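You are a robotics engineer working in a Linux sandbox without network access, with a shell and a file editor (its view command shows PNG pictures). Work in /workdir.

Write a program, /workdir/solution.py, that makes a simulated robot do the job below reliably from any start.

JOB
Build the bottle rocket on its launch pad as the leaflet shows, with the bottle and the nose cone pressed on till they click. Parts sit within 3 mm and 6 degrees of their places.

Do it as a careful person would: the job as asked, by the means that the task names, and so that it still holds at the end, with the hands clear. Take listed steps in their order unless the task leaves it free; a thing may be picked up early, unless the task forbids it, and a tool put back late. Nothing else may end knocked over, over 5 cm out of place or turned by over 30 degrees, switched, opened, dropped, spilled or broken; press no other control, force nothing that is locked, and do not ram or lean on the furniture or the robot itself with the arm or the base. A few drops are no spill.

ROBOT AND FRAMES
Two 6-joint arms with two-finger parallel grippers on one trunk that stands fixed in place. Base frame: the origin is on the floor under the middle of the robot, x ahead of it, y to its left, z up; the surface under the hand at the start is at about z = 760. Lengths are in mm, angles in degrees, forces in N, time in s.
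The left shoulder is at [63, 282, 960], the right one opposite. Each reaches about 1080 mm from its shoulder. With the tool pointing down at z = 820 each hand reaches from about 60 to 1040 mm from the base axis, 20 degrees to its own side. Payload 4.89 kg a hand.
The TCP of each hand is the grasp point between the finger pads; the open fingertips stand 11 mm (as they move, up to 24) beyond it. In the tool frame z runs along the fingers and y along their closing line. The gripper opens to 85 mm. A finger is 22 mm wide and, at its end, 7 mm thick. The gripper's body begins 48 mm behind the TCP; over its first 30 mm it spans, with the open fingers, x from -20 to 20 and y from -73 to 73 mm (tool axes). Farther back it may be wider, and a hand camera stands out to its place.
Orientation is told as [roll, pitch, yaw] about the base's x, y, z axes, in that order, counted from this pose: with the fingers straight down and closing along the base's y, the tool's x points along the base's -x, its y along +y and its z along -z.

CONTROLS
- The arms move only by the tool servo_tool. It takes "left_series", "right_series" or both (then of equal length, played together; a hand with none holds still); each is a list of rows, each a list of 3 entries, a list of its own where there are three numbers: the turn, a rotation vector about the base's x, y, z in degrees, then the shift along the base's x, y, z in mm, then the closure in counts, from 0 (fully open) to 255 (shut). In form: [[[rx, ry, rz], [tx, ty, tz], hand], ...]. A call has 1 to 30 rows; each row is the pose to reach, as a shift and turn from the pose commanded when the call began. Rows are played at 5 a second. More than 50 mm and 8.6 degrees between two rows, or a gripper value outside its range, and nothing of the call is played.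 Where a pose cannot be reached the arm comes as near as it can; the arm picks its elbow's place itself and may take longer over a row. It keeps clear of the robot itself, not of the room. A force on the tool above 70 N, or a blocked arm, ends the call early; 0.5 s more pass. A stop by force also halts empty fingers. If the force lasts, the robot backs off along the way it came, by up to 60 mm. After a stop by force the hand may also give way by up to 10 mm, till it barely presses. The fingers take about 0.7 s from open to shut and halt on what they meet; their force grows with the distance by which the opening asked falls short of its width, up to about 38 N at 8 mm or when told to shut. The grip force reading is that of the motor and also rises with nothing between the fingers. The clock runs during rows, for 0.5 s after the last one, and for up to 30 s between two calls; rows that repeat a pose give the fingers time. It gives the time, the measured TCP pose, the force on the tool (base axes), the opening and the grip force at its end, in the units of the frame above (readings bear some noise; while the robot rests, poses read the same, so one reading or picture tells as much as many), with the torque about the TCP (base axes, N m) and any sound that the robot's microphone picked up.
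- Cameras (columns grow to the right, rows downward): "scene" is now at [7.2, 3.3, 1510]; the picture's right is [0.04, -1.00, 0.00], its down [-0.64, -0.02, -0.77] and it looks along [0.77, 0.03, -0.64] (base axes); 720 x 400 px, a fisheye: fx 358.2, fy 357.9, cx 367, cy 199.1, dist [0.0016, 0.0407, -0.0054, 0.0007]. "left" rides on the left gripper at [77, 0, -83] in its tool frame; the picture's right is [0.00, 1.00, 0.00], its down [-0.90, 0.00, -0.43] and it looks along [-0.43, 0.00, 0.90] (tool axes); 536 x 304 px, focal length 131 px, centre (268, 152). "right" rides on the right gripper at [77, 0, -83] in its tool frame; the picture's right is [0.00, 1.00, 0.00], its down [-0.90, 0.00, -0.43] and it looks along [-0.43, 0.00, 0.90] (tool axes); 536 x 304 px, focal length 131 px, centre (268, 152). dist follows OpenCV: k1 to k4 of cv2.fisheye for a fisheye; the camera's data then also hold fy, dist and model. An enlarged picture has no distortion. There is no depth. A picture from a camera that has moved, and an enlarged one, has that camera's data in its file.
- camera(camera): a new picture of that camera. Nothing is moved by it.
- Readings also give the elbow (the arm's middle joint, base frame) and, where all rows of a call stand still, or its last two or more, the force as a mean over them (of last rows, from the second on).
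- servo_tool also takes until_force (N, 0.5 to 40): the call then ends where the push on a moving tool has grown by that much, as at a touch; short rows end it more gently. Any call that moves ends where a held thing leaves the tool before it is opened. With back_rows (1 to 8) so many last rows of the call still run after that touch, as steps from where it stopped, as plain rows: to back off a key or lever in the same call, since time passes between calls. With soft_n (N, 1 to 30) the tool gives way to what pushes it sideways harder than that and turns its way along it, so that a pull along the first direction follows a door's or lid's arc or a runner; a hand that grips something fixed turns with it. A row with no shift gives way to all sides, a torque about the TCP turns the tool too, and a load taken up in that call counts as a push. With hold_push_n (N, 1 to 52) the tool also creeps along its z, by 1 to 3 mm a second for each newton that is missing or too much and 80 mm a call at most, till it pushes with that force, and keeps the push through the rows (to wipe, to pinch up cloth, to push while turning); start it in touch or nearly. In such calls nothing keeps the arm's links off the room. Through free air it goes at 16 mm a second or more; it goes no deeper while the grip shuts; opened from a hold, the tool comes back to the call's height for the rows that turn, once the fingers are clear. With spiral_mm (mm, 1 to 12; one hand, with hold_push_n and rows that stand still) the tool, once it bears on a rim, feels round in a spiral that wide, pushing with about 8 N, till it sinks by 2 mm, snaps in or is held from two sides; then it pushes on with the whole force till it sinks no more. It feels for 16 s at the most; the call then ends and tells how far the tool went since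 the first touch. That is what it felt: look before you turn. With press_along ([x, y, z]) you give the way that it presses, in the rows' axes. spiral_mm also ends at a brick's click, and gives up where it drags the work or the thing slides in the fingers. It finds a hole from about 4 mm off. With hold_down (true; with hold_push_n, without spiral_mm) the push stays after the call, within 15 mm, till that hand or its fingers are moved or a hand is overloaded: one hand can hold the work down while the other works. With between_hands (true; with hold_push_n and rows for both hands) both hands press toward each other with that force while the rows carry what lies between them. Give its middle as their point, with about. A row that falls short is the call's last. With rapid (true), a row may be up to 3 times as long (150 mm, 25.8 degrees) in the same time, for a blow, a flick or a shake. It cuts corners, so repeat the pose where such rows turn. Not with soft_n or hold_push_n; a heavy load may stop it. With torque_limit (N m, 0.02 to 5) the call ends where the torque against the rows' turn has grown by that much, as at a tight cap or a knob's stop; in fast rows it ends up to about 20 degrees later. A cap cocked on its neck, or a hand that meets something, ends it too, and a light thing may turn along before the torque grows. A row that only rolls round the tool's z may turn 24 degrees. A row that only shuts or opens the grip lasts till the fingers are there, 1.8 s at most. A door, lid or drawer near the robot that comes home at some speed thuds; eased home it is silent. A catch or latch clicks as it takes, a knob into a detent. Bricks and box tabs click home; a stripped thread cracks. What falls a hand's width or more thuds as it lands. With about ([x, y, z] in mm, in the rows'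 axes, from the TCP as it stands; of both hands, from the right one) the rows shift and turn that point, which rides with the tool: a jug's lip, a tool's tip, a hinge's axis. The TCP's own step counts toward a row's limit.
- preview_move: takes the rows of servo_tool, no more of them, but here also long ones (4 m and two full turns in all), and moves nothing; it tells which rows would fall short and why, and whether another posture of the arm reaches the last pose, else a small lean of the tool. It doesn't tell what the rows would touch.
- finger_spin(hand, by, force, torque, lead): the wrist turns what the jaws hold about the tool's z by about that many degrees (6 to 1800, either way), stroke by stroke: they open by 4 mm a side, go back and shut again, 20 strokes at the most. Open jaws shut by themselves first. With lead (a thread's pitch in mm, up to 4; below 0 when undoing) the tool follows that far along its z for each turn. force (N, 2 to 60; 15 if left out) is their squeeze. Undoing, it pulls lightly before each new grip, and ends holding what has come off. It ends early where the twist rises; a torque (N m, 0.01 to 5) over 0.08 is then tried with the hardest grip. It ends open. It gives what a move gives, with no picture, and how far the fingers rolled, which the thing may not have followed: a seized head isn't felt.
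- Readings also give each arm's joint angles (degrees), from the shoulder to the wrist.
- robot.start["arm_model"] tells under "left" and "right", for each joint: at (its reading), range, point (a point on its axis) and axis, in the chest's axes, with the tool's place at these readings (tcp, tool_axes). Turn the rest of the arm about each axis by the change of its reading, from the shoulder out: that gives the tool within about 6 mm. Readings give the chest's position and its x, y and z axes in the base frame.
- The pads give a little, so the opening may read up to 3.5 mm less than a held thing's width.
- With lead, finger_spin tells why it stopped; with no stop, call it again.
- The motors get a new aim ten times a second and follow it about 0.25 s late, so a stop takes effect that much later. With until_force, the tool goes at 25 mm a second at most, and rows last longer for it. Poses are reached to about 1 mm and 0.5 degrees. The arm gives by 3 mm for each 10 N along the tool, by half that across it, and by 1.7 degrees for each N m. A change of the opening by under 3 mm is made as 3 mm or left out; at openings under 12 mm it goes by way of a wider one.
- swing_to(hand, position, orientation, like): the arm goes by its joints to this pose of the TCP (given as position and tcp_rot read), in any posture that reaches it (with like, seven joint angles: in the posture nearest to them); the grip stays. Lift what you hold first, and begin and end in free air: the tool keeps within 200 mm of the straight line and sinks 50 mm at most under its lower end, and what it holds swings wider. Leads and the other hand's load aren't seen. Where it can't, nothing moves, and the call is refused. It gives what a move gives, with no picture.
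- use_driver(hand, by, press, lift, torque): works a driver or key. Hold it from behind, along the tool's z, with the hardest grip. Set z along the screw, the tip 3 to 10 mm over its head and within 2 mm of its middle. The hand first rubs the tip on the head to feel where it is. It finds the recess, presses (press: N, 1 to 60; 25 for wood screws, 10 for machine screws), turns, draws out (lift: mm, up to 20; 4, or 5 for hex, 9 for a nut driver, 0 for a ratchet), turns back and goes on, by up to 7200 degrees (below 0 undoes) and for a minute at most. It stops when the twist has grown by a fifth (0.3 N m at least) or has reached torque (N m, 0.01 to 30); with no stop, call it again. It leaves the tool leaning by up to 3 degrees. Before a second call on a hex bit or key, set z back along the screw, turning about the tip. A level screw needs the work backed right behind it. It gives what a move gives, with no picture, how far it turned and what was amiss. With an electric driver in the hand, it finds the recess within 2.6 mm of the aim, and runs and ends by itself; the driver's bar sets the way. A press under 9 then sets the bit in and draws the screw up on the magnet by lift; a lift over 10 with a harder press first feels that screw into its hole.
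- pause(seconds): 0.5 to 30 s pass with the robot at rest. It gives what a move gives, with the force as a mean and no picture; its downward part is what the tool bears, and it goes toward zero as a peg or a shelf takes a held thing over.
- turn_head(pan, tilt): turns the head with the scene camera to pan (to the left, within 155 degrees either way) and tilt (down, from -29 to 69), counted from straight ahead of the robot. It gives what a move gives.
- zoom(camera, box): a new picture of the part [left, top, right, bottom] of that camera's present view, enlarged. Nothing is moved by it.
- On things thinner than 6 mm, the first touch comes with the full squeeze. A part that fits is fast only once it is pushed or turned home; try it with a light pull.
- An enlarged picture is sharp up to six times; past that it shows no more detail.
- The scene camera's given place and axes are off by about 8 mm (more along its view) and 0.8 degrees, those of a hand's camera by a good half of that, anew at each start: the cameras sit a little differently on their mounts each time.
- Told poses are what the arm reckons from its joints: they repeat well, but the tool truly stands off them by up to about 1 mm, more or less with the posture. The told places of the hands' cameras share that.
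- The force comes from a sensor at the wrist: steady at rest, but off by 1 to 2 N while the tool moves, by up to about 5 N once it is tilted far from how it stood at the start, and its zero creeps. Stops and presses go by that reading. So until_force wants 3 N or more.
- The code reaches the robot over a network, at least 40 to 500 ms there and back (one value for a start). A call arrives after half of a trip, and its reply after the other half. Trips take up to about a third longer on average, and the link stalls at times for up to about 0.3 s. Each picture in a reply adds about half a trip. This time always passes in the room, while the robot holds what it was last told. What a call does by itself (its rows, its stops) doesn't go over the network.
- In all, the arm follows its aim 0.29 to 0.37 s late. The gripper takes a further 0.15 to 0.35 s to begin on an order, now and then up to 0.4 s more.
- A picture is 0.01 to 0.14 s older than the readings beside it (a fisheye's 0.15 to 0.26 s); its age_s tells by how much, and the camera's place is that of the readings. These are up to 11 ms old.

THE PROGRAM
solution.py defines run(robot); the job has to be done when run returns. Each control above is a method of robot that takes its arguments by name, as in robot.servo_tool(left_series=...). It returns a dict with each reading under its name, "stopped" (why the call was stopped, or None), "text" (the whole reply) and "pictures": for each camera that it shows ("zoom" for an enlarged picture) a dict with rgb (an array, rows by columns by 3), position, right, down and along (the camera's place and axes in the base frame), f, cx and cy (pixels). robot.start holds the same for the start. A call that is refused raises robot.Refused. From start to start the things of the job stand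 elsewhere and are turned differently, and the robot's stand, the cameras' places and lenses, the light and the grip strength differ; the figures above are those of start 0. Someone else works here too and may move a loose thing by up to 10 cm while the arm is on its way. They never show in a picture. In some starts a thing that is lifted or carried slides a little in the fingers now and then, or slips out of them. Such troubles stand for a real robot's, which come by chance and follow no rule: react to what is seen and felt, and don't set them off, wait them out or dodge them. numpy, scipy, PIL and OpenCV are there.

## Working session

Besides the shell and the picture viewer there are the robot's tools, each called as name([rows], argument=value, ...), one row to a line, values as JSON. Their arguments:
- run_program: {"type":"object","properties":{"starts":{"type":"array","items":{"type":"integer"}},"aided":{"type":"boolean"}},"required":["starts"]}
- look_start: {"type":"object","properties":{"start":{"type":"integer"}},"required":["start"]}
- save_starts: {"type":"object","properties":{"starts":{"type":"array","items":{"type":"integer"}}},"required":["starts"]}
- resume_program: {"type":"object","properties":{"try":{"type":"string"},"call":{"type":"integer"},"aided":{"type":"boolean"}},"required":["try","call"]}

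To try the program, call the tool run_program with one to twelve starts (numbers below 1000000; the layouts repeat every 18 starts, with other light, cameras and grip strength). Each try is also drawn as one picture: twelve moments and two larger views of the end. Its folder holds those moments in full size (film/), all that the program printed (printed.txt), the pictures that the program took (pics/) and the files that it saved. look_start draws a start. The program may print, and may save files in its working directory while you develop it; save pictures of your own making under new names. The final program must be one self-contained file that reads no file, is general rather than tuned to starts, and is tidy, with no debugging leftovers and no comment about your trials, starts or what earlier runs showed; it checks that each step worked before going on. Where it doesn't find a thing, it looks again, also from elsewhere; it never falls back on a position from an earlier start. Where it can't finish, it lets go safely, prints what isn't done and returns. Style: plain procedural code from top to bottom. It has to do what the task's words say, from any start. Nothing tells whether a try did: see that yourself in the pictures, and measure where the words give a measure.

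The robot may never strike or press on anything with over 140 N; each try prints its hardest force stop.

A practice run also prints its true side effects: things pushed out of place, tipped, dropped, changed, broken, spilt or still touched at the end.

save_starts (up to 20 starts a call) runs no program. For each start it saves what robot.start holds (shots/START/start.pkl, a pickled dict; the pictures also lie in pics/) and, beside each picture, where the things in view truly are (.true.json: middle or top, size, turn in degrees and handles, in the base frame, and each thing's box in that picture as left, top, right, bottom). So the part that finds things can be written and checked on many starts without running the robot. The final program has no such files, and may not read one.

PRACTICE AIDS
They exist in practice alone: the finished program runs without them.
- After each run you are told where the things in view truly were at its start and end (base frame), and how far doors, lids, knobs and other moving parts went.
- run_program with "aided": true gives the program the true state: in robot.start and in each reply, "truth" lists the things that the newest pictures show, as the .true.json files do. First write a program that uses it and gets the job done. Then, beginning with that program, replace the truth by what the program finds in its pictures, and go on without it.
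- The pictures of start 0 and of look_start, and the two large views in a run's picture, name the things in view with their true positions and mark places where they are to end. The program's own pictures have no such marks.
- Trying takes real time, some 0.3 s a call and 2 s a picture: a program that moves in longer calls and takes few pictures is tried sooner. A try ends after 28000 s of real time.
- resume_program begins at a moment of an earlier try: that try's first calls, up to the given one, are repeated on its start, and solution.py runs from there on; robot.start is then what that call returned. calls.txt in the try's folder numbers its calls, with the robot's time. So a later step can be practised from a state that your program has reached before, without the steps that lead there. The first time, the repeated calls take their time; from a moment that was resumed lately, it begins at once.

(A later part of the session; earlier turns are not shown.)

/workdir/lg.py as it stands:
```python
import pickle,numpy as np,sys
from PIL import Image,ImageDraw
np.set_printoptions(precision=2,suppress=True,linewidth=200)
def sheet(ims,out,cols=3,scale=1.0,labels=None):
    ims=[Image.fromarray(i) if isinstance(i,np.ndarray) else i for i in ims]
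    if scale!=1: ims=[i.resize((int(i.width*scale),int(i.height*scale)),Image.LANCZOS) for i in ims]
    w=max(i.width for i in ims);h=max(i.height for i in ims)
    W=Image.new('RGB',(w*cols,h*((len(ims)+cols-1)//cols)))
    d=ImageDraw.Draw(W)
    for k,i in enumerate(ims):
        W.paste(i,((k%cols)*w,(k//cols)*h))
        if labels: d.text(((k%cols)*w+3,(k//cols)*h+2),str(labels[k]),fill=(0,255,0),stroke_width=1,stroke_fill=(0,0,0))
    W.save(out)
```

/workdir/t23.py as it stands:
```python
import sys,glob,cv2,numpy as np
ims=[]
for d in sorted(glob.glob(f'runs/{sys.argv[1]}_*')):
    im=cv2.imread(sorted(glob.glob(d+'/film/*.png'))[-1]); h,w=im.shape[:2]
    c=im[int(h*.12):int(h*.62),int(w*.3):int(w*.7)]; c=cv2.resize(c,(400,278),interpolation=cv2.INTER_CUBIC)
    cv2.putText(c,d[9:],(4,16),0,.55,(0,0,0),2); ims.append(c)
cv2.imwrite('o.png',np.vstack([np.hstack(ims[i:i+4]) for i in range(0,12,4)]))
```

View /workdir/o.png

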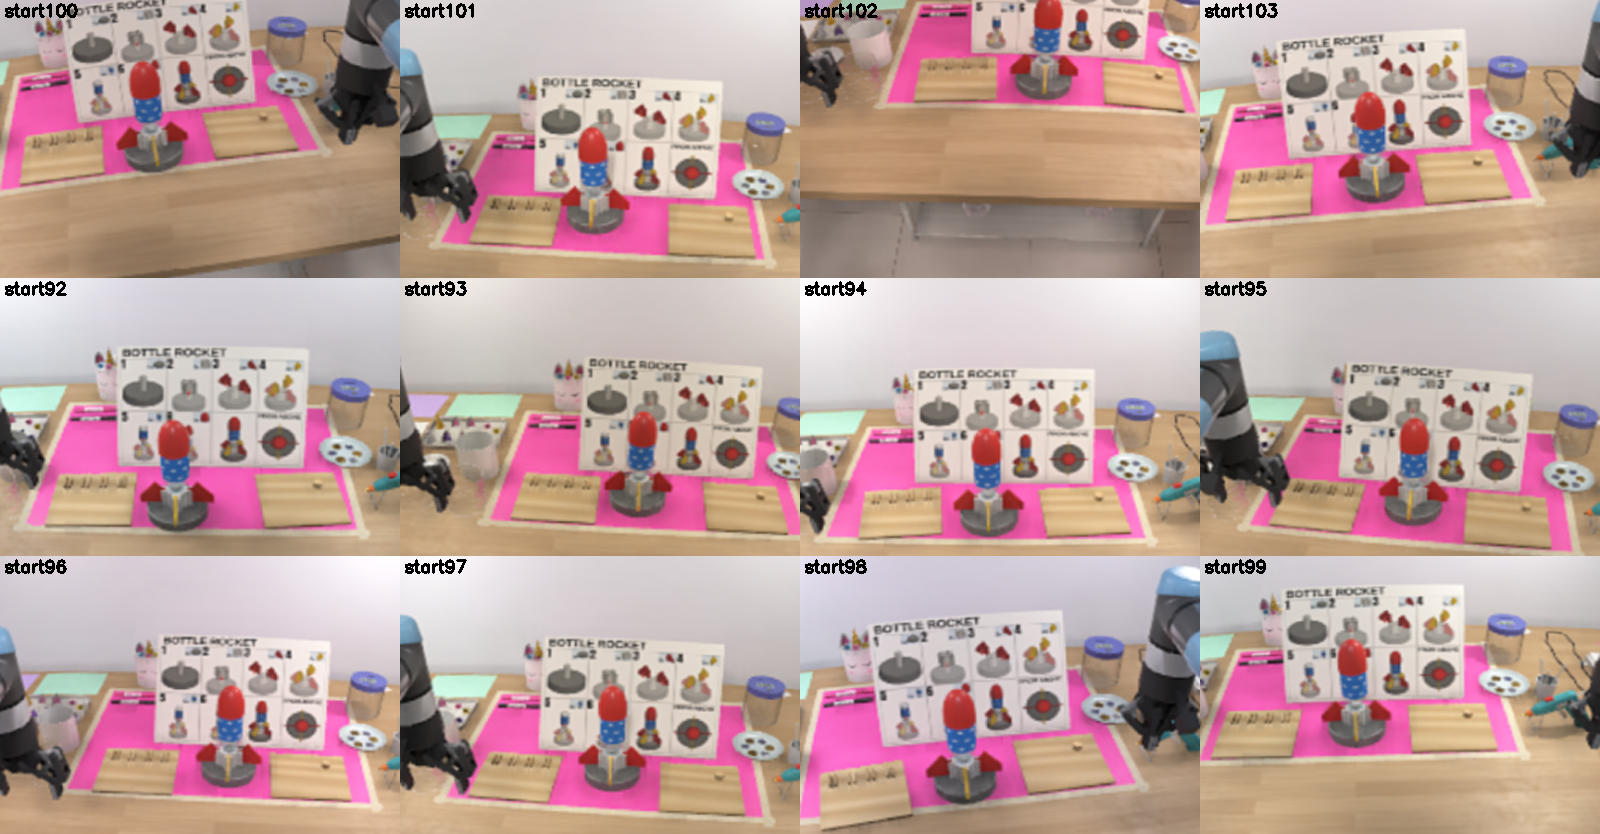

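run_program(starts=[104,105,106,107,108,109,110,111,112,113,114,115])

```text
start 104: the program ran to its end; ended at 409 s after 246 calls; force stops 0; side effects: none; picture: runs/057_start104/film.png
truly, at the start (base frame, mm): launch pad middle [772.0, -51.0, 802.0], turned -83.0 degrees; fin collar middle [762.0, 131.0, 791.0], turned 31.0 degrees; rocket fin middle [858.0, 196.0, 800.0], turned -10.0 degrees; rocket fin middle [851.0, 156.0, 800.0], turned -10.0 degrees; rocket fin middle [844.0, 117.0, 800.0], turned -10.0 degrees; rocket fin middle [837.0, 77.0, 800.0], turned -10.0 degrees; rocket bottle middle [859.0, -248.0, 794.0], turned -124.0 degrees; nose cone middle [775.0, -246.0, 805.0], turned -85.0 degrees; rocket second parts board middle [810.0, -281.0, 772.0], turned -85.0 degrees; glue gun switch middle [815.0, -466.0, 846.0], turned to -12.0 degrees (shut -12.0, open 12.0); short bottle sleeve middle [775.0, 355.0, 804.0], turned -90.0 degrees; rocket first parts board middle [806.0, 144.0, 770.0], turned -100.0 degrees; hot glue stick middle [815.0, -536.0, 865.0], turned 0.0 degrees; hot glue gun middle [815.0, -496.0, 815.0], turned 90.0 degrees; glue gun trigger middle [815.0, -505.0, 804.0], slid to -0.0 (shut 0.0, open 10.0)
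truly, at the end (base frame, mm): launch pad middle [772.0, -49.0, 802.0], turned -84.0 degrees; fin collar middle [772.0, -48.0, 812.0], turned 1.0 degrees; rocket fin middle [771.0, -1.0, 824.0], turned 91.0 degrees; rocket fin middle [725.0, -50.0, 824.0], turned -179.0 degrees; rocket fin middle [774.0, -96.0, 824.0], turned -89.0 degrees; rocket fin middle [820.0, -47.0, 824.0], turned 1.0 degrees; rocket bottle middle [772.0, -48.0, 892.0], turned -141.0 degrees; nose cone middle [772.0, -48.0, 979.0], turned -68.0 degrees; short bottle sleeve middle [775.0, 355.0, 804.0], turned -90.0 degrees; tall bottle sleeve middle [775.0, 485.0, 817.0], turned -90.0 degrees; glue gun switch middle [815.0, -466.0, 846.0], turned to -12.0 degrees (shut -12.0, open 12.0); rocket second parts board middle [810.0, -281.0, 772.0], turned -85.0 degrees; hot glue stick middle [815.0, -536.0, 865.0], turned 0.0 degrees; hot glue gun middle [815.0, -496.0, 815.0], turned 90.0 degrees; glue gun trigger middle [815.0, -505.0, 804.0], slid to -0.0 (shut 0.0, open 10.0); rocket first parts board middle [806.0, 144.0, 770.0], turned -100.0 degrees
truly, parts that move: glue gun switch turns from -12 (shut) to 12 (open) degrees: -12 at the start, -12 to -12 on the way, -12 at the end; glue gun trigger slides from 0 (shut) to 10 (open) mm: -0 at the start, -0 to -0 on the way, -0 at the end
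The rocket is built.

start 105: the program ran to its end; ended at 435 s after 257 calls; force stops 0; side effects: none; picture: runs/057_start105/film.png
truly, at the start (base frame, mm): launch pad middle [718.0, 24.0, 802.0], turned -81.0 degrees; fin collar middle [662.0, 222.0, 791.0], turned -95.0 degrees; rocket fin middle [751.0, 275.0, 800.0], turned -5.0 degrees; rocket fin middle [748.0, 235.0, 800.0], turned -5.0 degrees; rocket fin middle [744.0, 195.0, 800.0], turned -5.0 degrees; rocket fin middle [741.0, 155.0, 800.0], turned -5.0 degrees; rocket bottle middle [775.0, -178.0, 794.0], turned -32.0 degrees; nose cone middle [676.0, -192.0, 805.0], turned -89.0 degrees; short bottle sleeve middle [675.0, 405.0, 804.0], turned -90.0 degrees; rocket second parts board middle [708.0, -230.0, 772.0], turned -89.0 degrees; plain bank tube middle [805.0, 410.0, 810.0], turned -90.0 degrees; glue gun switch middle [715.0, -416.0, 846.0], turned to -12.0 degrees (shut -12.0, open 12.0); tall bottle sleeve middle [675.0, 535.0, 817.0], turned -90.0 degrees; rocket first parts board middle [704.0, 219.0, 770.0], turned -95.0 degrees; hot glue stick middle [715.0, -486.0, 865.0], turned 0.0 degrees; hot glue gun middle [715.0, -446.0, 815.0], turned 90.0 degrees
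truly, at the end (base frame, mm): launch pad middle [718.0, 24.0, 802.0], turned -81.0 degrees; fin collar middle [718.0, 24.0, 812.0], turned -91.0 degrees; rocket fin middle [719.0, 72.0, 824.0], turned 89.0 degrees; rocket fin middle [670.0, 25.0, 824.0], turned 179.0 degrees; rocket fin middle [717.0, -24.0, 824.0], turned -91.0 degrees; rocket fin middle [766.0, 23.0, 824.0], turned -1.0 degrees; rocket bottle middle [718.0, 24.0, 892.0], turned -125.0 degrees; nose cone middle [718.0, 24.0, 979.0], turned -72.0 degrees; short bottle sleeve middle [675.0, 405.0, 804.0], turned -90.0 degrees; hot glue stick middle [715.0, -486.0, 865.0], turned 0.0 degrees; hot glue gun middle [715.0, -446.0, 815.0], turned 90.0 degrees; glue gun trigger middle [715.0, -455.0, 804.0], slid to -0.0 (shut 0.0, open 10.0); tall bottle sleeve middle [675.0, 535.0, 817.0], turned -90.0 degrees; rocket second parts board middle [708.0, -230.0, 772.0], turned -90.0 degrees; rocket first parts board middle [704.0, 219.0, 770.0], turned -95.0 degrees; plain bank tube middle [805.0, 410.0, 810.0], turned -90.0 degrees
truly, parts that move: glue gun switch turns from -12 (shut) to 12 (open) degrees: -12 at the start, -12 to -12 on the way, -12 at the end; glue gun trigger slides from 0 (shut) to 10 (open) mm: -0 at the start, -0 to -0 on the way, -0 at the end
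The rocket is built.

start 106: the program ran to its end; ended at 441 s after 262 calls; force stops 0; side effects: none; picture: runs/057_start106/film.png
truly, at the start (base frame, mm): launch pad middle [746.0, 123.0, 802.0], turned -97.0 degrees; fin collar middle [717.0, 305.0, 791.0], turned -90.0 degrees; rocket fin middle [802.0, 365.0, 800.0], turned 0.0 degrees; rocket fin middle [802.0, 325.0, 800.0], turned 0.0 degrees; rocket fin middle [802.0, 285.0, 800.0], turned 0.0 degrees; rocket fin middle [802.0, 245.0, 800.0], turned 0.0 degrees; rocket bottle middle [798.0, -59.0, 794.0], turned 170.0 degrees; nose cone middle [724.0, -72.0, 805.0], turned -94.0 degrees; short bottle sleeve middle [725.0, 505.0, 804.0], turned -90.0 degrees; tall bottle sleeve middle [725.0, 635.0, 817.0], turned -90.0 degrees; rocket second parts board middle [753.0, -112.0, 772.0], turned -94.0 degrees; hot glue stick middle [765.0, -386.0, 865.0], turned 0.0 degrees; plain bank tube middle [855.0, 510.0, 810.0], turned -90.0 degrees; rocket first parts board middle [760.0, 305.0, 770.0], turned -90.0 degrees; hot glue gun middle [765.0, -346.0, 815.0], turned 90.0 degrees; slotted card lid middle [855.0, 640.0, 767.0], turned -90.0 degrees
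truly, at the end (base frame, mm): launch pad middle [746.0, 123.0, 802.0], turned -97.0 degrees; fin collar middle [746.0, 122.0, 812.0], turned -90.0 degrees; rocket fin middle [746.0, 170.0, 824.0], turned 90.0 degrees; rocket fin middle [698.0, 122.0, 824.0], turned 180.0 degrees; rocket fin middle [746.0, 75.0, 824.0], turned -90.0 degrees; rocket fin middle [794.0, 122.0, 824.0], turned 0.0 degrees; rocket bottle middle [746.0, 122.0, 892.0], turned -113.0 degrees; nose cone middle [746.0, 122.0, 979.0], turned -63.0 degrees; hot glue gun middle [765.0, -346.0, 815.0], turned 90.0 degrees; short bottle sleeve middle [725.0, 505.0, 804.0], turned -90.0 degrees; rocket first parts board middle [760.0, 305.0, 770.0], turned -90.0 degrees; rocket second parts board middle [744.0, -109.0, 772.0], turned -93.0 degrees; hot glue stick middle [877.0, -345.0, 813.0], turned 61.0 degrees; tall bottle sleeve middle [725.0, 635.0, 817.0], turned -90.0 degrees; hot plate switch middle [669.0, -653.0, 782.0], turned to -12.0 degrees (shut -12.0, open 12.0); hot glue stick middle [895.0, -376.0, 813.0], turned 180.0 degrees
truly, parts that move: hot plate switch turns from -12 (shut) to 12 (open) degrees: -12 at the start, -12 to -12 on the way, -12 at the end; glue gun switch turns from -12 (shut) to 12 (open) degrees: -12 at the start, -12 to -12 on the way, -12 at the end; glue gun trigger slides from 0 (shut) to 10 (open) mm: -0 at the start, -0 to -0 on the way, -0 at the end
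The rocket is built.

start 107: the program ran to its end; ended at 497 s after 245 calls; force stops 0; side effects: none; picture: runs/057_start107/film.png
truly, at the start (base frame, mm): launch pad middle [854.0, 35.0, 802.0], turned -107.0 degrees; fin collar middle [818.0, 284.0, 791.0], turned -164.0 degrees; rocket fin middle [898.0, 324.0, 800.0], turned 4.0 degrees; rocket fin middle [901.0, 284.0, 800.0], turned 4.0 degrees; rocket fin middle [903.0, 244.0, 800.0], turned 4.0 degrees; rocket fin middle [906.0, 204.0, 800.0], turned 4.0 degrees; rocket bottle middle [857.0, -222.0, 795.0], turned 81.0 degrees; nose cone middle [820.0, -122.0, 805.0], turned -86.0 degrees; short bottle sleeve middle [825.0, 455.0, 804.0], turned -90.0 degrees; tall bottle sleeve middle [825.0, 585.0, 817.0], turned -90.0 degrees; hot glue stick middle [865.0, -436.0, 865.0], turned 0.0 degrees; rocket second parts board middle [855.0, -158.0, 772.0], turned -86.0 degrees; hot glue gun middle [865.0, -396.0, 815.0], turned 90.0 degrees; plain bank tube middle [955.0, 460.0, 810.0], turned -90.0 degrees; rocket first parts board middle [860.0, 262.0, 770.0], turned -86.0 degrees; slotted card lid middle [955.0, 590.0, 767.0], turned -90.0 degrees
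truly, at the end (base frame, mm): launch pad middle [855.0, 34.0, 802.0], turned -108.0 degrees; fin collar middle [855.0, 34.0, 812.0], turned -180.0 degrees; rocket fin middle [854.0, 82.0, 824.0], turned 90.0 degrees; rocket fin middle [807.0, 34.0, 824.0], turned -180.0 degrees; rocket fin middle [855.0, -13.0, 824.0], turned -90.0 degrees; rocket fin middle [902.0, 35.0, 824.0], turned 0.0 degrees; rocket bottle middle [855.0, 34.0, 892.0], turned -150.0 degrees; nose cone middle [855.0, 34.0, 979.0], turned -84.0 degrees; short bottle sleeve middle [825.0, 455.0, 804.0], turned -90.0 degrees; hot glue stick middle [865.0, -436.0, 865.0], turned 0.0 degrees; hot glue gun middle [865.0, -396.0, 815.0], turned 90.0 degrees; rocket first parts board middle [860.0, 263.0, 770.0], turned -86.0 degrees; tall bottle sleeve middle [825.0, 585.0, 817.0], turned -90.0 degrees; rocket second parts board middle [855.0, -158.0, 772.0], turned -86.0 degrees
truly, parts that move: glue gun trigger slides from 0 (shut) to 10 (open) mm: -0 at the start, -0 to -0 on the way, -0 at the end; glue gun switch turns from -12 (shut) to 12 (open) degrees: -12 at the start, -12 to -12 on the way, -12 at the end
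The rocket is built.

start 108: the program ran to its end; ended at 600 s after 327 calls; force stops 0; side effects: none; picture: runs/057_start108/film.png
truly, at the start (base frame, mm): launch pad middle [871.0, 57.0, 802.0], turned -82.0 degrees; fin collar middle [811.0, 206.0, 791.0], turned 140.0 degrees; rocket fin middle [881.0, 324.0, 800.0], turned 5.0 degrees; rocket fin middle [884.0, 284.0, 800.0], turned 5.0 degrees; rocket fin middle [888.0, 244.0, 800.0], turned 5.0 degrees; rocket fin middle [891.0, 204.0, 800.0], turned 5.0 degrees; rocket bottle middle [839.0, -219.0, 794.0], turned 4.0 degrees; nose cone middle [828.0, -117.0, 805.0], turned -90.0 degrees; rocket second parts board middle [860.0, -155.0, 772.0], turned -90.0 degrees
truly, at the end (base frame, mm): launch pad middle [871.0, 57.0, 802.0], turned -82.0 degrees; fin collar middle [871.0, 57.0, 812.0], turned 91.0 degrees; rocket fin middle [870.0, 104.0, 824.0], turned 91.0 degrees; rocket fin middle [823.0, 56.0, 824.0], turned -179.0 degrees; rocket fin middle [871.0, 9.0, 824.0], turned -89.0 degrees; rocket fin middle [918.0, 57.0, 824.0], turned 1.0 degrees; rocket bottle middle [871.0, 57.0, 892.0], turned -131.0 degrees; nose cone middle [871.0, 57.0, 979.0], turned -89.0 degrees; short bottle sleeve middle [825.0, 455.0, 804.0], turned -90.0 degrees; hot glue stick middle [865.0, -436.0, 865.0], turned 0.0 degrees; hot glue gun middle [865.0, -396.0, 815.0], turned 90.0 degrees; rocket first parts board middle [845.0, 260.0, 770.0], turned -85.0 degrees; tall bottle sleeve middle [825.0, 585.0, 817.0], turned -90.0 degrees; rocket second parts board middle [860.0, -155.0, 772.0], turned -90.0 degrees
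truly, parts that move: glue gun trigger slides from 0 (shut) to 10 (open) mm: -0 at the start, -0 to -0 on the way, -0 at the end; glue gun switch turns from -12 (shut) to 12 (open) degrees: -12 at the start, -12 to -12 on the way, -12 at the end
The red fin has slipped out of the fingers.
The rocket is built.

start 109: the program ran to its end; ended at 541 s after 252 calls; force stops 0; side effects: none; picture: runs/057_start109/film.png
truly, at the start (base frame, mm): launch pad middle [853.0, 47.0, 802.0], turned -85.0 degrees; fin collar middle [818.0, 245.0, 791.0], turned -88.0 degrees; rocket fin middle [901.0, 308.0, 800.0], turned 2.0 degrees; rocket fin middle [902.0, 268.0, 800.0], turned 2.0 degrees; rocket fin middle [904.0, 228.0, 800.0], turned 2.0 degrees; rocket fin middle [905.0, 189.0, 800.0], turned 2.0 degrees; rocket bottle middle [859.0, -209.0, 794.0], turned 50.0 degrees; nose cone middle [828.0, -117.0, 805.0], turned -90.0 degrees; short bottle sleeve middle [825.0, 455.0, 804.0], turned -90.0 degrees; glue gun switch middle [865.0, -366.0, 846.0], turned to -12.0 degrees (shut -12.0, open 12.0); rocket first parts board middle [861.0, 247.0, 770.0], turned -88.0 degrees; hot glue stick middle [865.0, -436.0, 865.0], turned 0.0 degrees; rocket second parts board middle [860.0, -155.0, 772.0], turned -90.0 degrees; hot glue gun middle [865.0, -396.0, 815.0], turned 90.0 degrees; glue gun trigger middle [865.0, -405.0, 804.0], slid to -0.0 (shut 0.0, open 10.0); tall bottle sleeve middle [825.0, 585.0, 817.0], turned -90.0 degrees
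truly, at the end (base frame, mm): launch pad middle [853.0, 47.0, 802.0], turned -85.0 degrees; fin collar middle [853.0, 47.0, 812.0], turned -89.0 degrees; rocket fin middle [852.0, 95.0, 824.0], turned 91.0 degrees; rocket fin middle [805.0, 46.0, 824.0], turned -179.0 degrees; rocket fin middle [854.0, -1.0, 824.0], turned -89.0 degrees; rocket fin middle [901.0, 48.0, 824.0], turned 1.0 degrees; rocket bottle middle [853.0, 47.0, 892.0], turned -134.0 degrees; nose cone middle [853.0, 47.0, 979.0], turned -89.0 degrees; glue gun switch middle [865.0, -366.0, 846.0], turned to -12.0 degrees (shut -12.0, open 12.0); short bottle sleeve middle [825.0, 455.0, 804.0], turned -90.0 degrees; hot glue stick middle [865.0, -436.0, 865.0], turned 0.0 degrees; hot glue gun middle [865.0, -396.0, 815.0], turned 90.0 degrees; glue gun trigger middle [865.0, -405.0, 804.0], slid to -0.0 (shut 0.0, open 10.0); rocket first parts board middle [861.0, 246.0, 770.0], turned -88.0 degrees; tall bottle sleeve middle [825.0, 585.0, 817.0], turned -90.0 degrees; rocket second parts board middle [860.0, -155.0, 772.0], turned -90.0 degrees
truly, parts that move: glue gun switch turns from -12 (shut) to 12 (open) degrees: -12 at the start, -12 to -12 on the way, -12 at the end; glue gun trigger slides from 0 (shut) to 10 (open) mm: -0 at the start, -0 to -0 on the way, -0 at the end
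The rocket is built.

start 110: the program ran to its end; ended at 446 s after 246 calls; force stops 0; side effects: none; picture: runs/057_start110/film.png
truly, at the start (base frame, mm): launch pad middle [674.0, 75.0, 802.0], turned -98.0 degrees; fin collar middle [662.0, 257.0, 791.0], turned -87.0 degrees; rocket fin middle [744.0, 320.0, 800.0], turned 3.0 degrees; rocket fin middle [746.0, 280.0, 800.0], turned 3.0 degrees; rocket fin middle [748.0, 241.0, 800.0], turned 3.0 degrees; rocket fin middle [749.0, 201.0, 800.0], turned 3.0 degrees; rocket bottle middle [746.0, -86.0, 795.0], turned 152.0 degrees; nose cone middle [680.0, -148.0, 805.0], turned -85.0 degrees; short bottle sleeve middle [675.0, 455.0, 804.0], turned -90.0 degrees; glue gun switch middle [715.0, -366.0, 846.0], turned to -12.0 degrees (shut -12.0, open 12.0); rocket second parts board middle [715.0, -183.0, 772.0], turned -85.0 degrees; plain bank tube middle [805.0, 460.0, 810.0], turned -90.0 degrees; rocket first parts board middle [705.0, 259.0, 770.0], turned -87.0 degrees; hot glue stick middle [715.0, -436.0, 865.0], turned 0.0 degrees; tall bottle sleeve middle [675.0, 585.0, 817.0], turned -90.0 degrees; hot glue gun middle [715.0, -396.0, 815.0], turned 90.0 degrees
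truly, at the end (base frame, mm): launch pad middle [675.0, 74.0, 802.0], turned -98.0 degrees; fin collar middle [675.0, 74.0, 812.0], turned -90.0 degrees; rocket fin middle [675.0, 122.0, 824.0], turned 90.0 degrees; rocket fin middle [627.0, 73.0, 824.0], turned -180.0 degrees; rocket fin middle [675.0, 26.0, 824.0], turned -90.0 degrees; rocket fin middle [723.0, 74.0, 824.0], turned 0.0 degrees; rocket bottle middle [675.0, 74.0, 892.0], turned 151.0 degrees; nose cone middle [675.0, 74.0, 979.0], turned -70.0 degrees; glue gun switch middle [715.0, -366.0, 846.0], turned to -12.0 degrees (shut -12.0, open 12.0); short bottle sleeve middle [675.0, 455.0, 804.0], turned -90.0 degrees; hot glue gun middle [715.0, -396.0, 815.0], turned 90.0 degrees; glue gun trigger middle [715.0, -405.0, 804.0], slid to -0.0 (shut 0.0, open 10.0); rocket first parts board middle [705.0, 259.0, 770.0], turned -87.0 degrees; rocket second parts board middle [715.0, -183.0, 772.0], turned -85.0 degrees; tall bottle sleeve middle [675.0, 585.0, 817.0], turned -90.0 degrees; plain bank tube middle [805.0, 460.0, 810.0], turned -90.0 degrees
truly, parts that move: glue gun switch turns from -12 (shut) to 12 (open) degrees: -12 at the start, -12 to -12 on the way, -12 at the end; glue gun trigger slides from 0 (shut) to 10 (open) mm: -0 at the start, -0 to -0 on the way, -0 at the end
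The rocket is built.

start 111: the program ran to its end; ended at 466 s after 252 calls; force stops 0; side effects: none; picture: runs/057_start111/film.png
truly, at the start (base frame, mm): launch pad middle [819.0, -22.0, 802.0], turned -83.0 degrees; fin collar middle [772.0, 214.0, 791.0], turned -106.0 degrees; rocket fin middle [852.0, 215.0, 800.0], turned 0.0 degrees; rocket fin middle [852.0, 175.0, 800.0], turned 0.0 degrees; rocket fin middle [852.0, 135.0, 800.0], turned 0.0 degrees; rocket fin middle [852.0, 95.0, 800.0], turned 0.0 degrees; rocket bottle middle [866.0, -199.0, 794.0], turned 144.0 degrees; nose cone middle [776.0, -223.0, 805.0], turned -91.0 degrees; short bottle sleeve middle [775.0, 355.0, 804.0], turned -90.0 degrees; rocket second parts board middle [807.0, -261.0, 772.0], turned -91.0 degrees; rocket first parts board middle [810.0, 155.0, 770.0], turned -90.0 degrees; glue gun switch middle [815.0, -466.0, 846.0], turned to -12.0 degrees (shut -12.0, open 12.0); tall bottle sleeve middle [775.0, 485.0, 817.0], turned -90.0 degrees; plain bank tube middle [905.0, 360.0, 810.0], turned -90.0 degrees; hot glue stick middle [815.0, -536.0, 865.0], turned 0.0 degrees; hot glue gun middle [815.0, -496.0, 815.0], turned 90.0 degrees
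truly, at the end (base frame, mm): launch pad middle [819.0, -24.0, 802.0], turned -80.0 degrees; fin collar middle [819.0, -24.0, 812.0], turned -86.0 degrees; rocket fin middle [816.0, 24.0, 824.0], turned 94.0 degrees; rocket fin middle [771.0, -27.0, 824.0], turned -176.0 degrees; rocket fin middle [822.0, -72.0, 824.0], turned -86.0 degrees; rocket fin middle [866.0, -21.0, 824.0], turned 4.0 degrees; rocket bottle middle [819.0, -24.0, 892.0], turned -128.0 degrees; nose cone middle [819.0, -24.0, 979.0], turned -75.0 degrees; short bottle sleeve middle [775.0, 355.0, 804.0], turned -90.0 degrees; tall bottle sleeve middle [775.0, 485.0, 817.0], turned -90.0 degrees; glue gun switch middle [815.0, -466.0, 846.0], turned to -12.0 degrees (shut -12.0, open 12.0); rocket second parts board middle [807.0, -261.0, 772.0], turned -91.0 degrees; hot glue gun middle [815.0, -496.0, 815.0], turned 90.0 degrees; rocket first parts board middle [810.0, 154.0, 770.0], turned -90.0 degrees; plain bank tube middle [905.0, 360.0, 810.0], turned -90.0 degrees
truly, parts that move: glue gun switch turns from -12 (shut) to 12 (open) degrees: -12 at the start, -12 to -12 on the way, -12 at the end; glue gun trigger slides from 0 (shut) to 10 (open) mm: -0 at the start, -0 to -0 on the way, -0 at the end
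The rocket is built.

start 112: the program ran to its end; ended at 449 s after 257 calls; force stops 0; side effects: none; picture: runs/057_start112/film.png
truly, at the start (base frame, mm): launch pad middle [790.0, 39.0, 802.0], turned -78.0 degrees; fin collar middle [765.0, 229.0, 791.0], turned -83.0 degrees; rocket fin middle [842.0, 299.0, 800.0], turned 7.0 degrees; rocket fin middle [847.0, 260.0, 800.0], turned 7.0 degrees; rocket fin middle [851.0, 220.0, 800.0], turned 7.0 degrees; rocket fin middle [856.0, 180.0, 800.0], turned 7.0 degrees; rocket bottle middle [853.0, -205.0, 842.0], turned -86.0 degrees; nose cone middle [781.0, -130.0, 805.0], turned -86.0 degrees; glue gun switch middle [815.0, -366.0, 846.0], turned to -12.0 degrees (shut -12.0, open 12.0); short bottle sleeve middle [775.0, 455.0, 804.0], turned -90.0 degrees; hot glue stick middle [815.0, -436.0, 865.0], turned 0.0 degrees; rocket second parts board middle [816.0, -165.0, 772.0], turned -86.0 degrees; hot glue gun middle [815.0, -396.0, 815.0], turned 90.0 degrees; tall bottle sleeve middle [775.0, 585.0, 817.0], turned -90.0 degrees; rocket first parts board middle [808.0, 235.0, 770.0], turned -83.0 degrees
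truly, at the end (base frame, mm): launch pad middle [789.0, 39.0, 802.0], turned -75.0 degrees; fin collar middle [789.0, 39.0, 812.0], turned -89.0 degrees; rocket fin middle [788.0, 87.0, 824.0], turned 91.0 degrees; rocket fin middle [741.0, 38.0, 824.0], turned -179.0 degrees; rocket fin middle [790.0, -9.0, 824.0], turned -89.0 degrees; rocket fin middle [837.0, 41.0, 824.0], turned 1.0 degrees; rocket bottle middle [789.0, 39.0, 892.0], turned -77.0 degrees; nose cone middle [789.0, 39.0, 979.0], turned -71.0 degrees; glue gun switch middle [815.0, -366.0, 846.0], turned to -12.0 degrees (shut -12.0, open 12.0); hot glue stick middle [815.0, -436.0, 865.0], turned 0.0 degrees; short bottle sleeve middle [775.0, 455.0, 804.0], turned -90.0 degrees; hot glue gun middle [815.0, -396.0, 815.0], turned 90.0 degrees; glue gun trigger middle [815.0, -405.0, 804.0], slid to -0.0 (shut 0.0, open 10.0); rocket first parts board middle [808.0, 235.0, 770.0], turned -83.0 degrees; tall bottle sleeve middle [775.0, 585.0, 817.0], turned -90.0 degrees; rocket second parts board middle [816.0, -165.0, 772.0], turned -86.0 degrees
truly, parts that move: glue gun switch turns from -12 (shut) to 12 (open) degrees: -12 at the start, -12 to -12 on the way, -12 at the end; glue gun trigger slides from 0 (shut) to 10 (open) mm: -0 at the start, -0 to -0 on the way, -0 at the end
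The rocket is built.

start 113: the program ran to its end; ended at 412 s after 244 calls; force stops 0; side effects: none; picture: runs/057_start113/film.png
truly, at the start (base frame, mm): launch pad middle [779.0, 99.0, 802.0], turned -94.0 degrees; fin collar middle [717.0, 305.0, 791.0], turned -90.0 degrees; rocket fin middle [802.0, 365.0, 800.0], turned 0.0 degrees; rocket fin middle [802.0, 325.0, 800.0], turned 0.0 degrees; rocket fin middle [802.0, 285.0, 800.0], turned 0.0 degrees; rocket fin middle [802.0, 245.0, 800.0], turned 0.0 degrees; rocket bottle middle [795.0, -147.0, 842.0], turned -90.0 degrees; nose cone middle [728.0, -67.0, 805.0], turned -90.0 degrees; short bottle sleeve middle [725.0, 505.0, 804.0], turned -90.0 degrees; rocket second parts board middle [760.0, -105.0, 772.0], turned -90.0 degrees; rocket first parts board middle [760.0, 305.0, 770.0], turned -90.0 degrees; glue gun switch middle [765.0, -316.0, 846.0], turned to -12.0 degrees (shut -12.0, open 12.0); tall bottle sleeve middle [725.0, 635.0, 817.0], turned -90.0 degrees; hot glue stick middle [765.0, -386.0, 865.0], turned 0.0 degrees; hot glue gun middle [765.0, -346.0, 815.0], turned 90.0 degrees; plain bank tube middle [855.0, 510.0, 810.0], turned -90.0 degrees
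truly, at the end (base frame, mm): launch pad middle [779.0, 99.0, 802.0], turned -94.0 degrees; fin collar middle [778.0, 99.0, 812.0], turned -90.0 degrees; rocket fin middle [778.0, 147.0, 824.0], turned 90.0 degrees; rocket fin middle [731.0, 99.0, 824.0], turned -180.0 degrees; rocket fin middle [779.0, 51.0, 824.0], turned -90.0 degrees; rocket fin middle [826.0, 99.0, 824.0], turned 0.0 degrees; rocket bottle middle [778.0, 99.0, 892.0], turned -71.0 degrees; nose cone middle [778.0, 99.0, 979.0], turned -76.0 degrees; hot glue stick middle [765.0, -386.0, 865.0], turned 0.0 degrees; glue gun switch middle [765.0, -316.0, 846.0], turned to -12.0 degrees (shut -12.0, open 12.0); hot glue gun middle [765.0, -346.0, 815.0], turned 90.0 degrees; short bottle sleeve middle [725.0, 505.0, 804.0], turned -90.0 degrees; rocket first parts board middle [760.0, 305.0, 770.0], turned -90.0 degrees; hot glue stick middle [877.0, -345.0, 813.0], turned 61.0 degrees; rocket second parts board middle [760.0, -105.0, 772.0], turned -90.0 degrees; tall bottle sleeve middle [725.0, 635.0, 817.0], turned -90.0 degrees
truly, parts that move: glue gun switch turns from -12 (shut) to 12 (open) degrees: -12 at the start, -12 to -12 on the way, -12 at the end; glue gun trigger slides from 0 (shut) to 10 (open) mm: -0 at the start, -0 to -0 on the way, -0 at the end; hot plate switch turns from -12 (shut) to 12 (open) degrees: -12 at the start, -12 to -12 on the way, -12 at the end
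The rocket is built.

start 114: the program ran to its end; ended at 422 s after 244 calls; force stops 0; side effects: none; picture: runs/057_start114/film.png
truly, at the start (base frame, mm): launch pad middle [867.0, 30.0, 802.0], turned -84.0 degrees; fin collar middle [811.0, 176.0, 791.0], turned 139.0 degrees; rocket fin middle [891.0, 301.0, 800.0], turned 1.0 degrees; rocket fin middle [892.0, 262.0, 800.0], turned 1.0 degrees; rocket fin middle [893.0, 222.0, 800.0], turned 1.0 degrees; rocket fin middle [894.0, 182.0, 800.0], turned 1.0 degrees; rocket bottle middle [830.0, -212.0, 794.0], turned 81.0 degrees; nose cone middle [828.0, -117.0, 805.0], turned -90.0 degrees; glue gun switch middle [865.0, -366.0, 846.0], turned to -12.0 degrees (shut -12.0, open 12.0); rocket second parts board middle [860.0, -155.0, 772.0], turned -90.0 degrees; hot glue stick middle [865.0, -436.0, 865.0], turned 0.0 degrees; hot glue gun middle [865.0, -396.0, 815.0], turned 90.0 degrees; short bottle sleeve middle [825.0, 455.0, 804.0], turned -90.0 degrees; hot glue stick middle [977.0, -395.0, 813.0], turned 61.0 degrees
truly, at the end (base frame, mm): launch pad middle [867.0, 30.0, 802.0], turned -84.0 degrees; fin collar middle [867.0, 30.0, 812.0], turned -178.0 degrees; rocket fin middle [866.0, 78.0, 824.0], turned 92.0 degrees; rocket fin middle [820.0, 29.0, 824.0], turned -178.0 degrees; rocket fin middle [869.0, -18.0, 824.0], turned -88.0 degrees; rocket fin middle [915.0, 31.0, 824.0], turned 2.0 degrees; rocket bottle middle [867.0, 30.0, 892.0], turned -132.0 degrees; nose cone middle [867.0, 30.0, 979.0], turned -88.0 degrees; glue gun switch middle [865.0, -366.0, 846.0], turned to -12.0 degrees (shut -12.0, open 12.0); short bottle sleeve middle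 [825.0, 455.0, 804.0], turned -90.0 degrees; hot glue stick middle [865.0, -436.0, 865.0], turned 0.0 degrees; hot glue gun middle [865.0, -396.0, 815.0], turned 90.0 degrees; rocket first parts board middle [851.0, 240.0, 770.0], turned -89.0 degrees; tall bottle sleeve middle [825.0, 585.0, 817.0], turned -90.0 degrees; rocket second parts board middle [860.0, -155.0, 772.0], turned -90.0 degrees
truly, parts that move: glue gun switch turns from -12 (shut) to 12 (open) degrees: -12 at the start, -12 to -12 on the way, -12 at the end; glue gun trigger slides from 0 (shut) to 10 (open) mm: -0 at the start, -0 to -0 on the way, -0 at the end
The rocket is built.

start 115: the program ran to its end; ended at 433 s after 240 calls; force stops 0; side effects: none; picture: runs/057_start115/film.png
truly, at the start (base frame, mm): launch pad middle [841.0, 86.0, 802.0], turned -91.0 degrees; fin collar middle [770.0, 368.0, 791.0], turned -174.0 degrees; rocket fin middle [853.0, 357.0, 800.0], turned -1.0 degrees; rocket fin middle [853.0, 317.0, 800.0], turned -1.0 degrees; rocket fin middle [852.0, 277.0, 800.0], turned -1.0 degrees; rocket fin middle [852.0, 237.0, 800.0], turned -1.0 degrees; rocket bottle middle [749.0, -160.0, 794.0], turned -143.0 degrees; nose cone middle [775.0, -73.0, 805.0], turned -90.0 degrees; short bottle sleeve middle [775.0, 505.0, 804.0], turned -90.0 degrees; rocket first parts board middle [811.0, 298.0, 770.0], turned -91.0 degrees; tall bottle sleeve middle [775.0, 635.0, 817.0], turned -90.0 degrees; plain bank tube middle [905.0, 510.0, 810.0], turned -90.0 degrees; glue gun switch middle [815.0, -316.0, 846.0], turned to -12.0 degrees (shut -12.0, open 12.0); rocket second parts board middle [807.0, -110.0, 772.0], turned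 -90.0 degrees; hot glue gun middle [815.0, -346.0, 815.0], turned 90.0 degrees
truly, at the end (base frame, mm): launch pad middle [841.0, 86.0, 802.0], turned -91.0 degrees; fin collar middle [842.0, 86.0, 812.0], turned 180.0 degrees; rocket fin middle [842.0, 134.0, 824.0], turned 90.0 degrees; rocket fin middle [794.0, 86.0, 824.0], turned 180.0 degrees; rocket fin middle [841.0, 38.0, 824.0], turned -90.0 degrees; rocket fin middle [889.0, 86.0, 824.0], turned 0.0 degrees; rocket bottle middle [842.0, 86.0, 892.0], turned -122.0 degrees; nose cone middle [842.0, 86.0, 979.0], turned -76.0 degrees; glue gun switch middle [815.0, -316.0, 846.0], turned to -12.0 degrees (shut -12.0, open 12.0); hot glue gun middle [815.0, -346.0, 815.0], turned 90.0 degrees; short bottle sleeve middle [775.0, 505.0, 804.0], turned -90.0 degrees; rocket first parts board middle [811.0, 298.0, 770.0], turned -91.0 degrees; rocket second parts board middle [807.0, -110.0, 772.0], turned -90.0 degrees; tall bottle sleeve middle [775.0, 635.0, 817.0], turned -90.0 degrees; hot plate switch middle [719.0, -653.0, 782.0], turned to -12.0 degrees (shut -12.0, open 12.0); hot glue stick middle [927.0, -345.0, 813.0], turned 61.0 degrees
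truly, parts that move: glue gun switch turns from -12 (shut) to 12 (open) degrees: -12 at the start, -12 to -12 on the way, -12 at the end; glue gun trigger slides from 0 (shut) to 10 (open) mm: -0 at the start, -0 to -0 on the way, -0 at the end; hot plate switch turns from -12 (shut) to 12 (open) degrees: -12 at the start, -12 to -12 on the way, -12 at the end
The rocket is built.
```

```bash
cd /workdir && ls runs/057_start111 runs/057_start111/film | head -40; ls runs/057_start111/pics | wc -l; sed -n 1,12p runs/057_start111/calls.txt; cat mz.py; python t23.py 057
```

```text
runs/057_start111:
calls.txt
film
film.png
pics
printed.txt
solution.py

runs/057_start111/film:
00_0s.png
01_27s.png
02_45s.png
03_74s.png
04_98s.png
05_125s.png
06_170s.png
07_202s.png
08_255s.png
09_320s.png
10_386s.png
11_466s.png
220
1 2.2 s servo_tool
2 2.4 s zoom
3 4.7 s servo_tool
4 4.9 s zoom
5 5.4 s zoom
6 5.7 s zoom
7 8.9 s servo_tool
8 9.1 s zoom
9 12.6 s servo_tool
10 12.8 s zoom
11 13.3 s zoom
12 13.7 s zoom
# mz.py RUNDIR t0 t1 : montage of the zoom pictures between two robot times -> o1.png
import glob,cv2,sys,numpy as np
from lg import sheet
from PIL import Image
d='runs/'+sys.argv[1]; t0,t1=map(float,sys.argv[2:4])
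fs=sorted(glob.glob(d+'/pics/*_zoom.png'))
zs=[(int(l.split()[0]),l.split()[1]) for l in open(d+'/calls.txt') if l.split()[0].isdigit() and l.split()[-1]=='zoom']
sel=[(f,z) for f,z in zip(fs,zs) if t0<float(z[1])<t1]; print(len(sel))
part=sel[:48]
ims=[cv2.resize(np.array(Image.open(f).convert('RGB')),None,fx=.5,fy=.5,interpolation=cv2.INTER_AREA) for f,z in part]
sheet(ims,'o1.png',cols=6,labels=[f'{z[0]} {z[1]}' for f,z in part])
```

View /workdir/o.png

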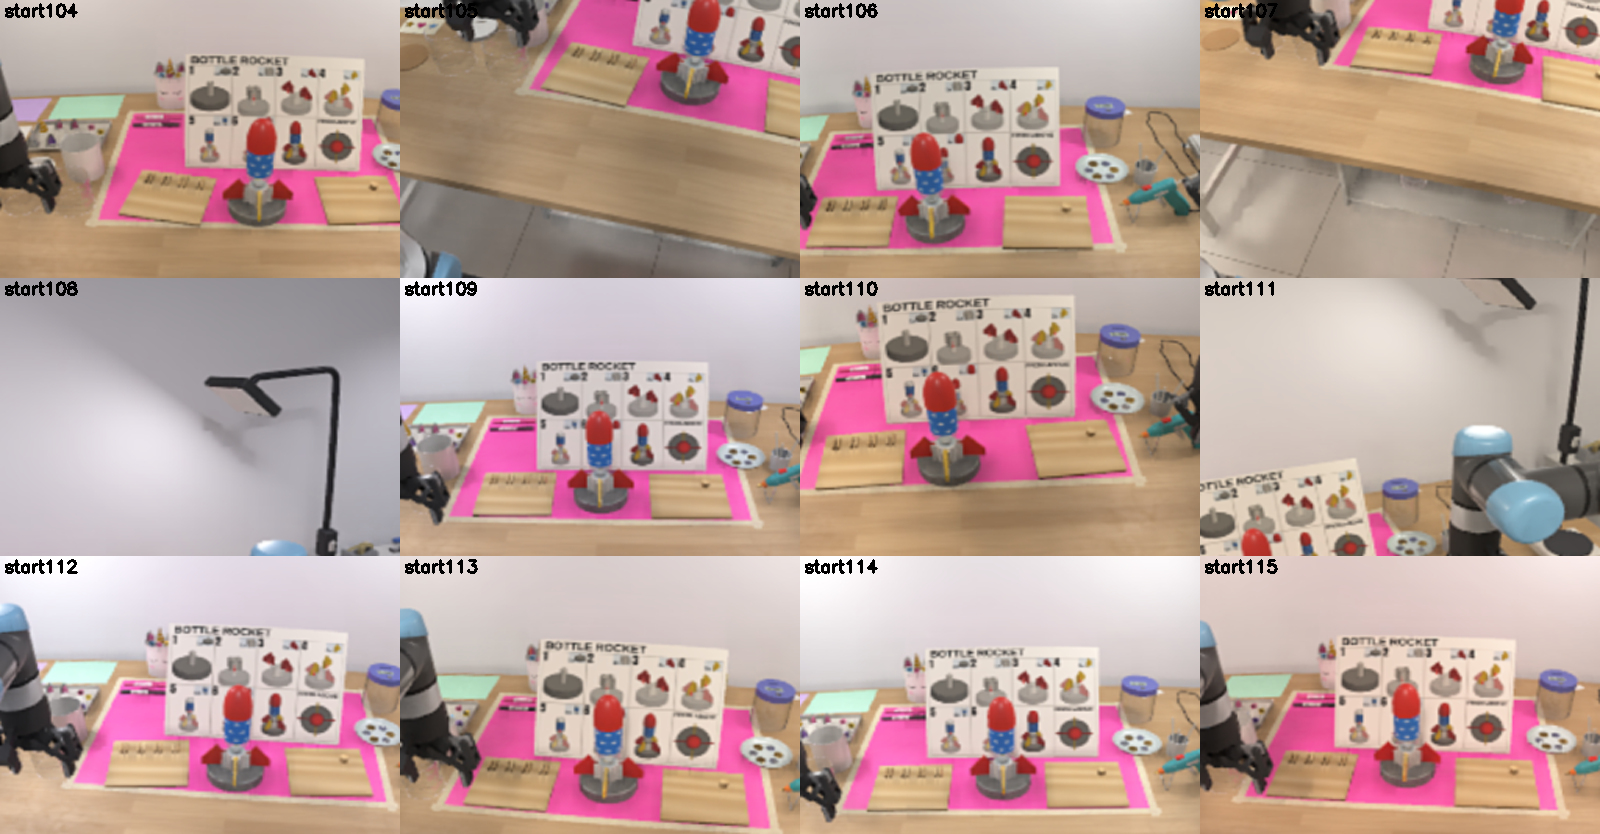

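View /workdir/runs/057_start111/film.png

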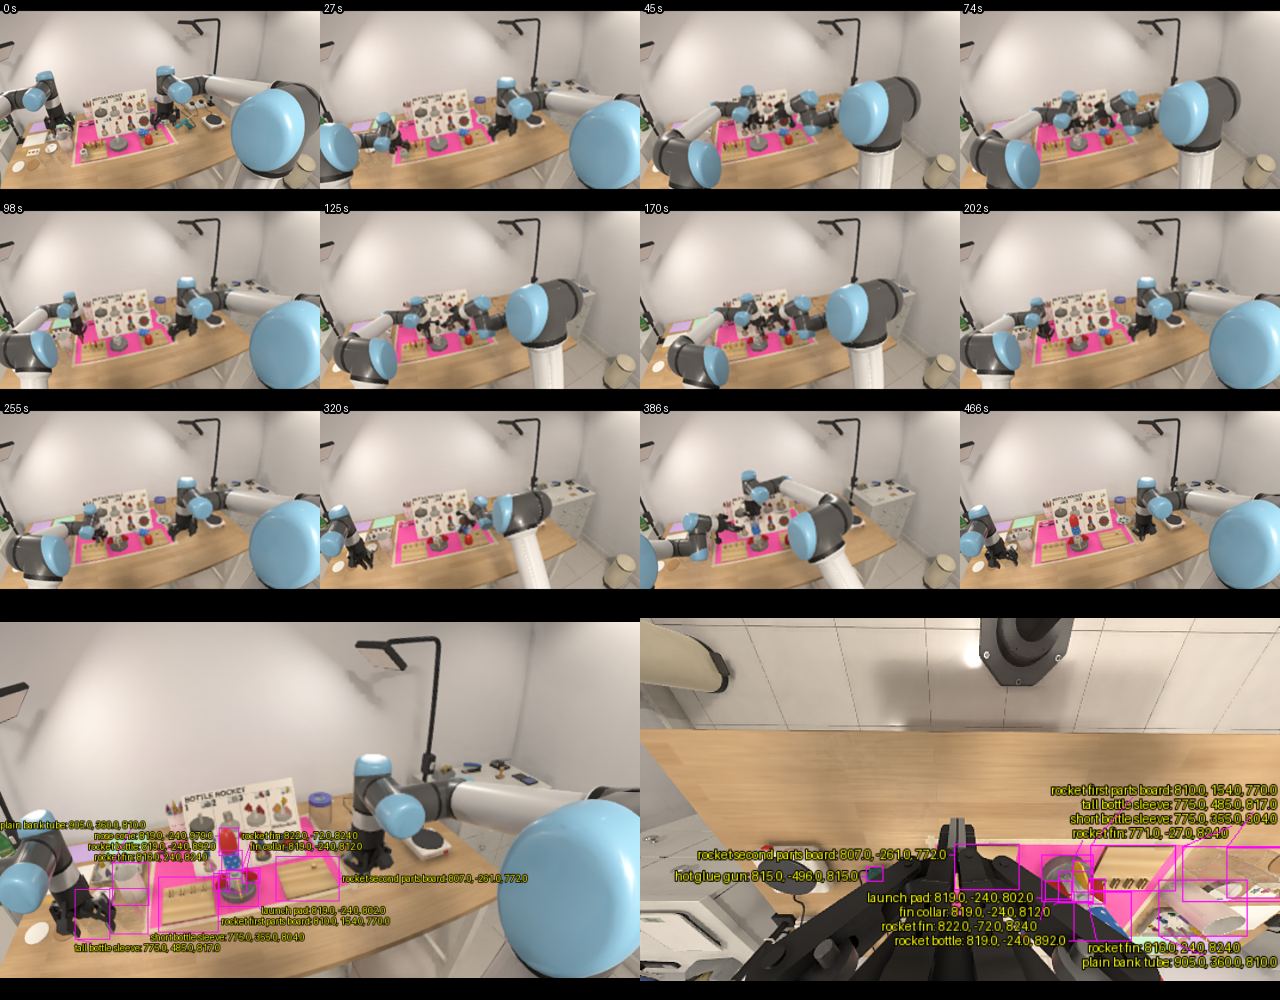

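```bash
cd /workdir && python mz.py 057_start111 250 470; python - <<'EOF'
import glob,cv2,numpy as np
fs=sorted(glob.glob('runs/057_start108/pics/*_zoom.png'))
ims=[cv2.imread(f) for f in fs[-4:]]
cv2.imwrite('o2.png',np.vstack([np.hstack(ims[:2]),np.hstack(ims[2:])]))
EOF
```

```text
43
```

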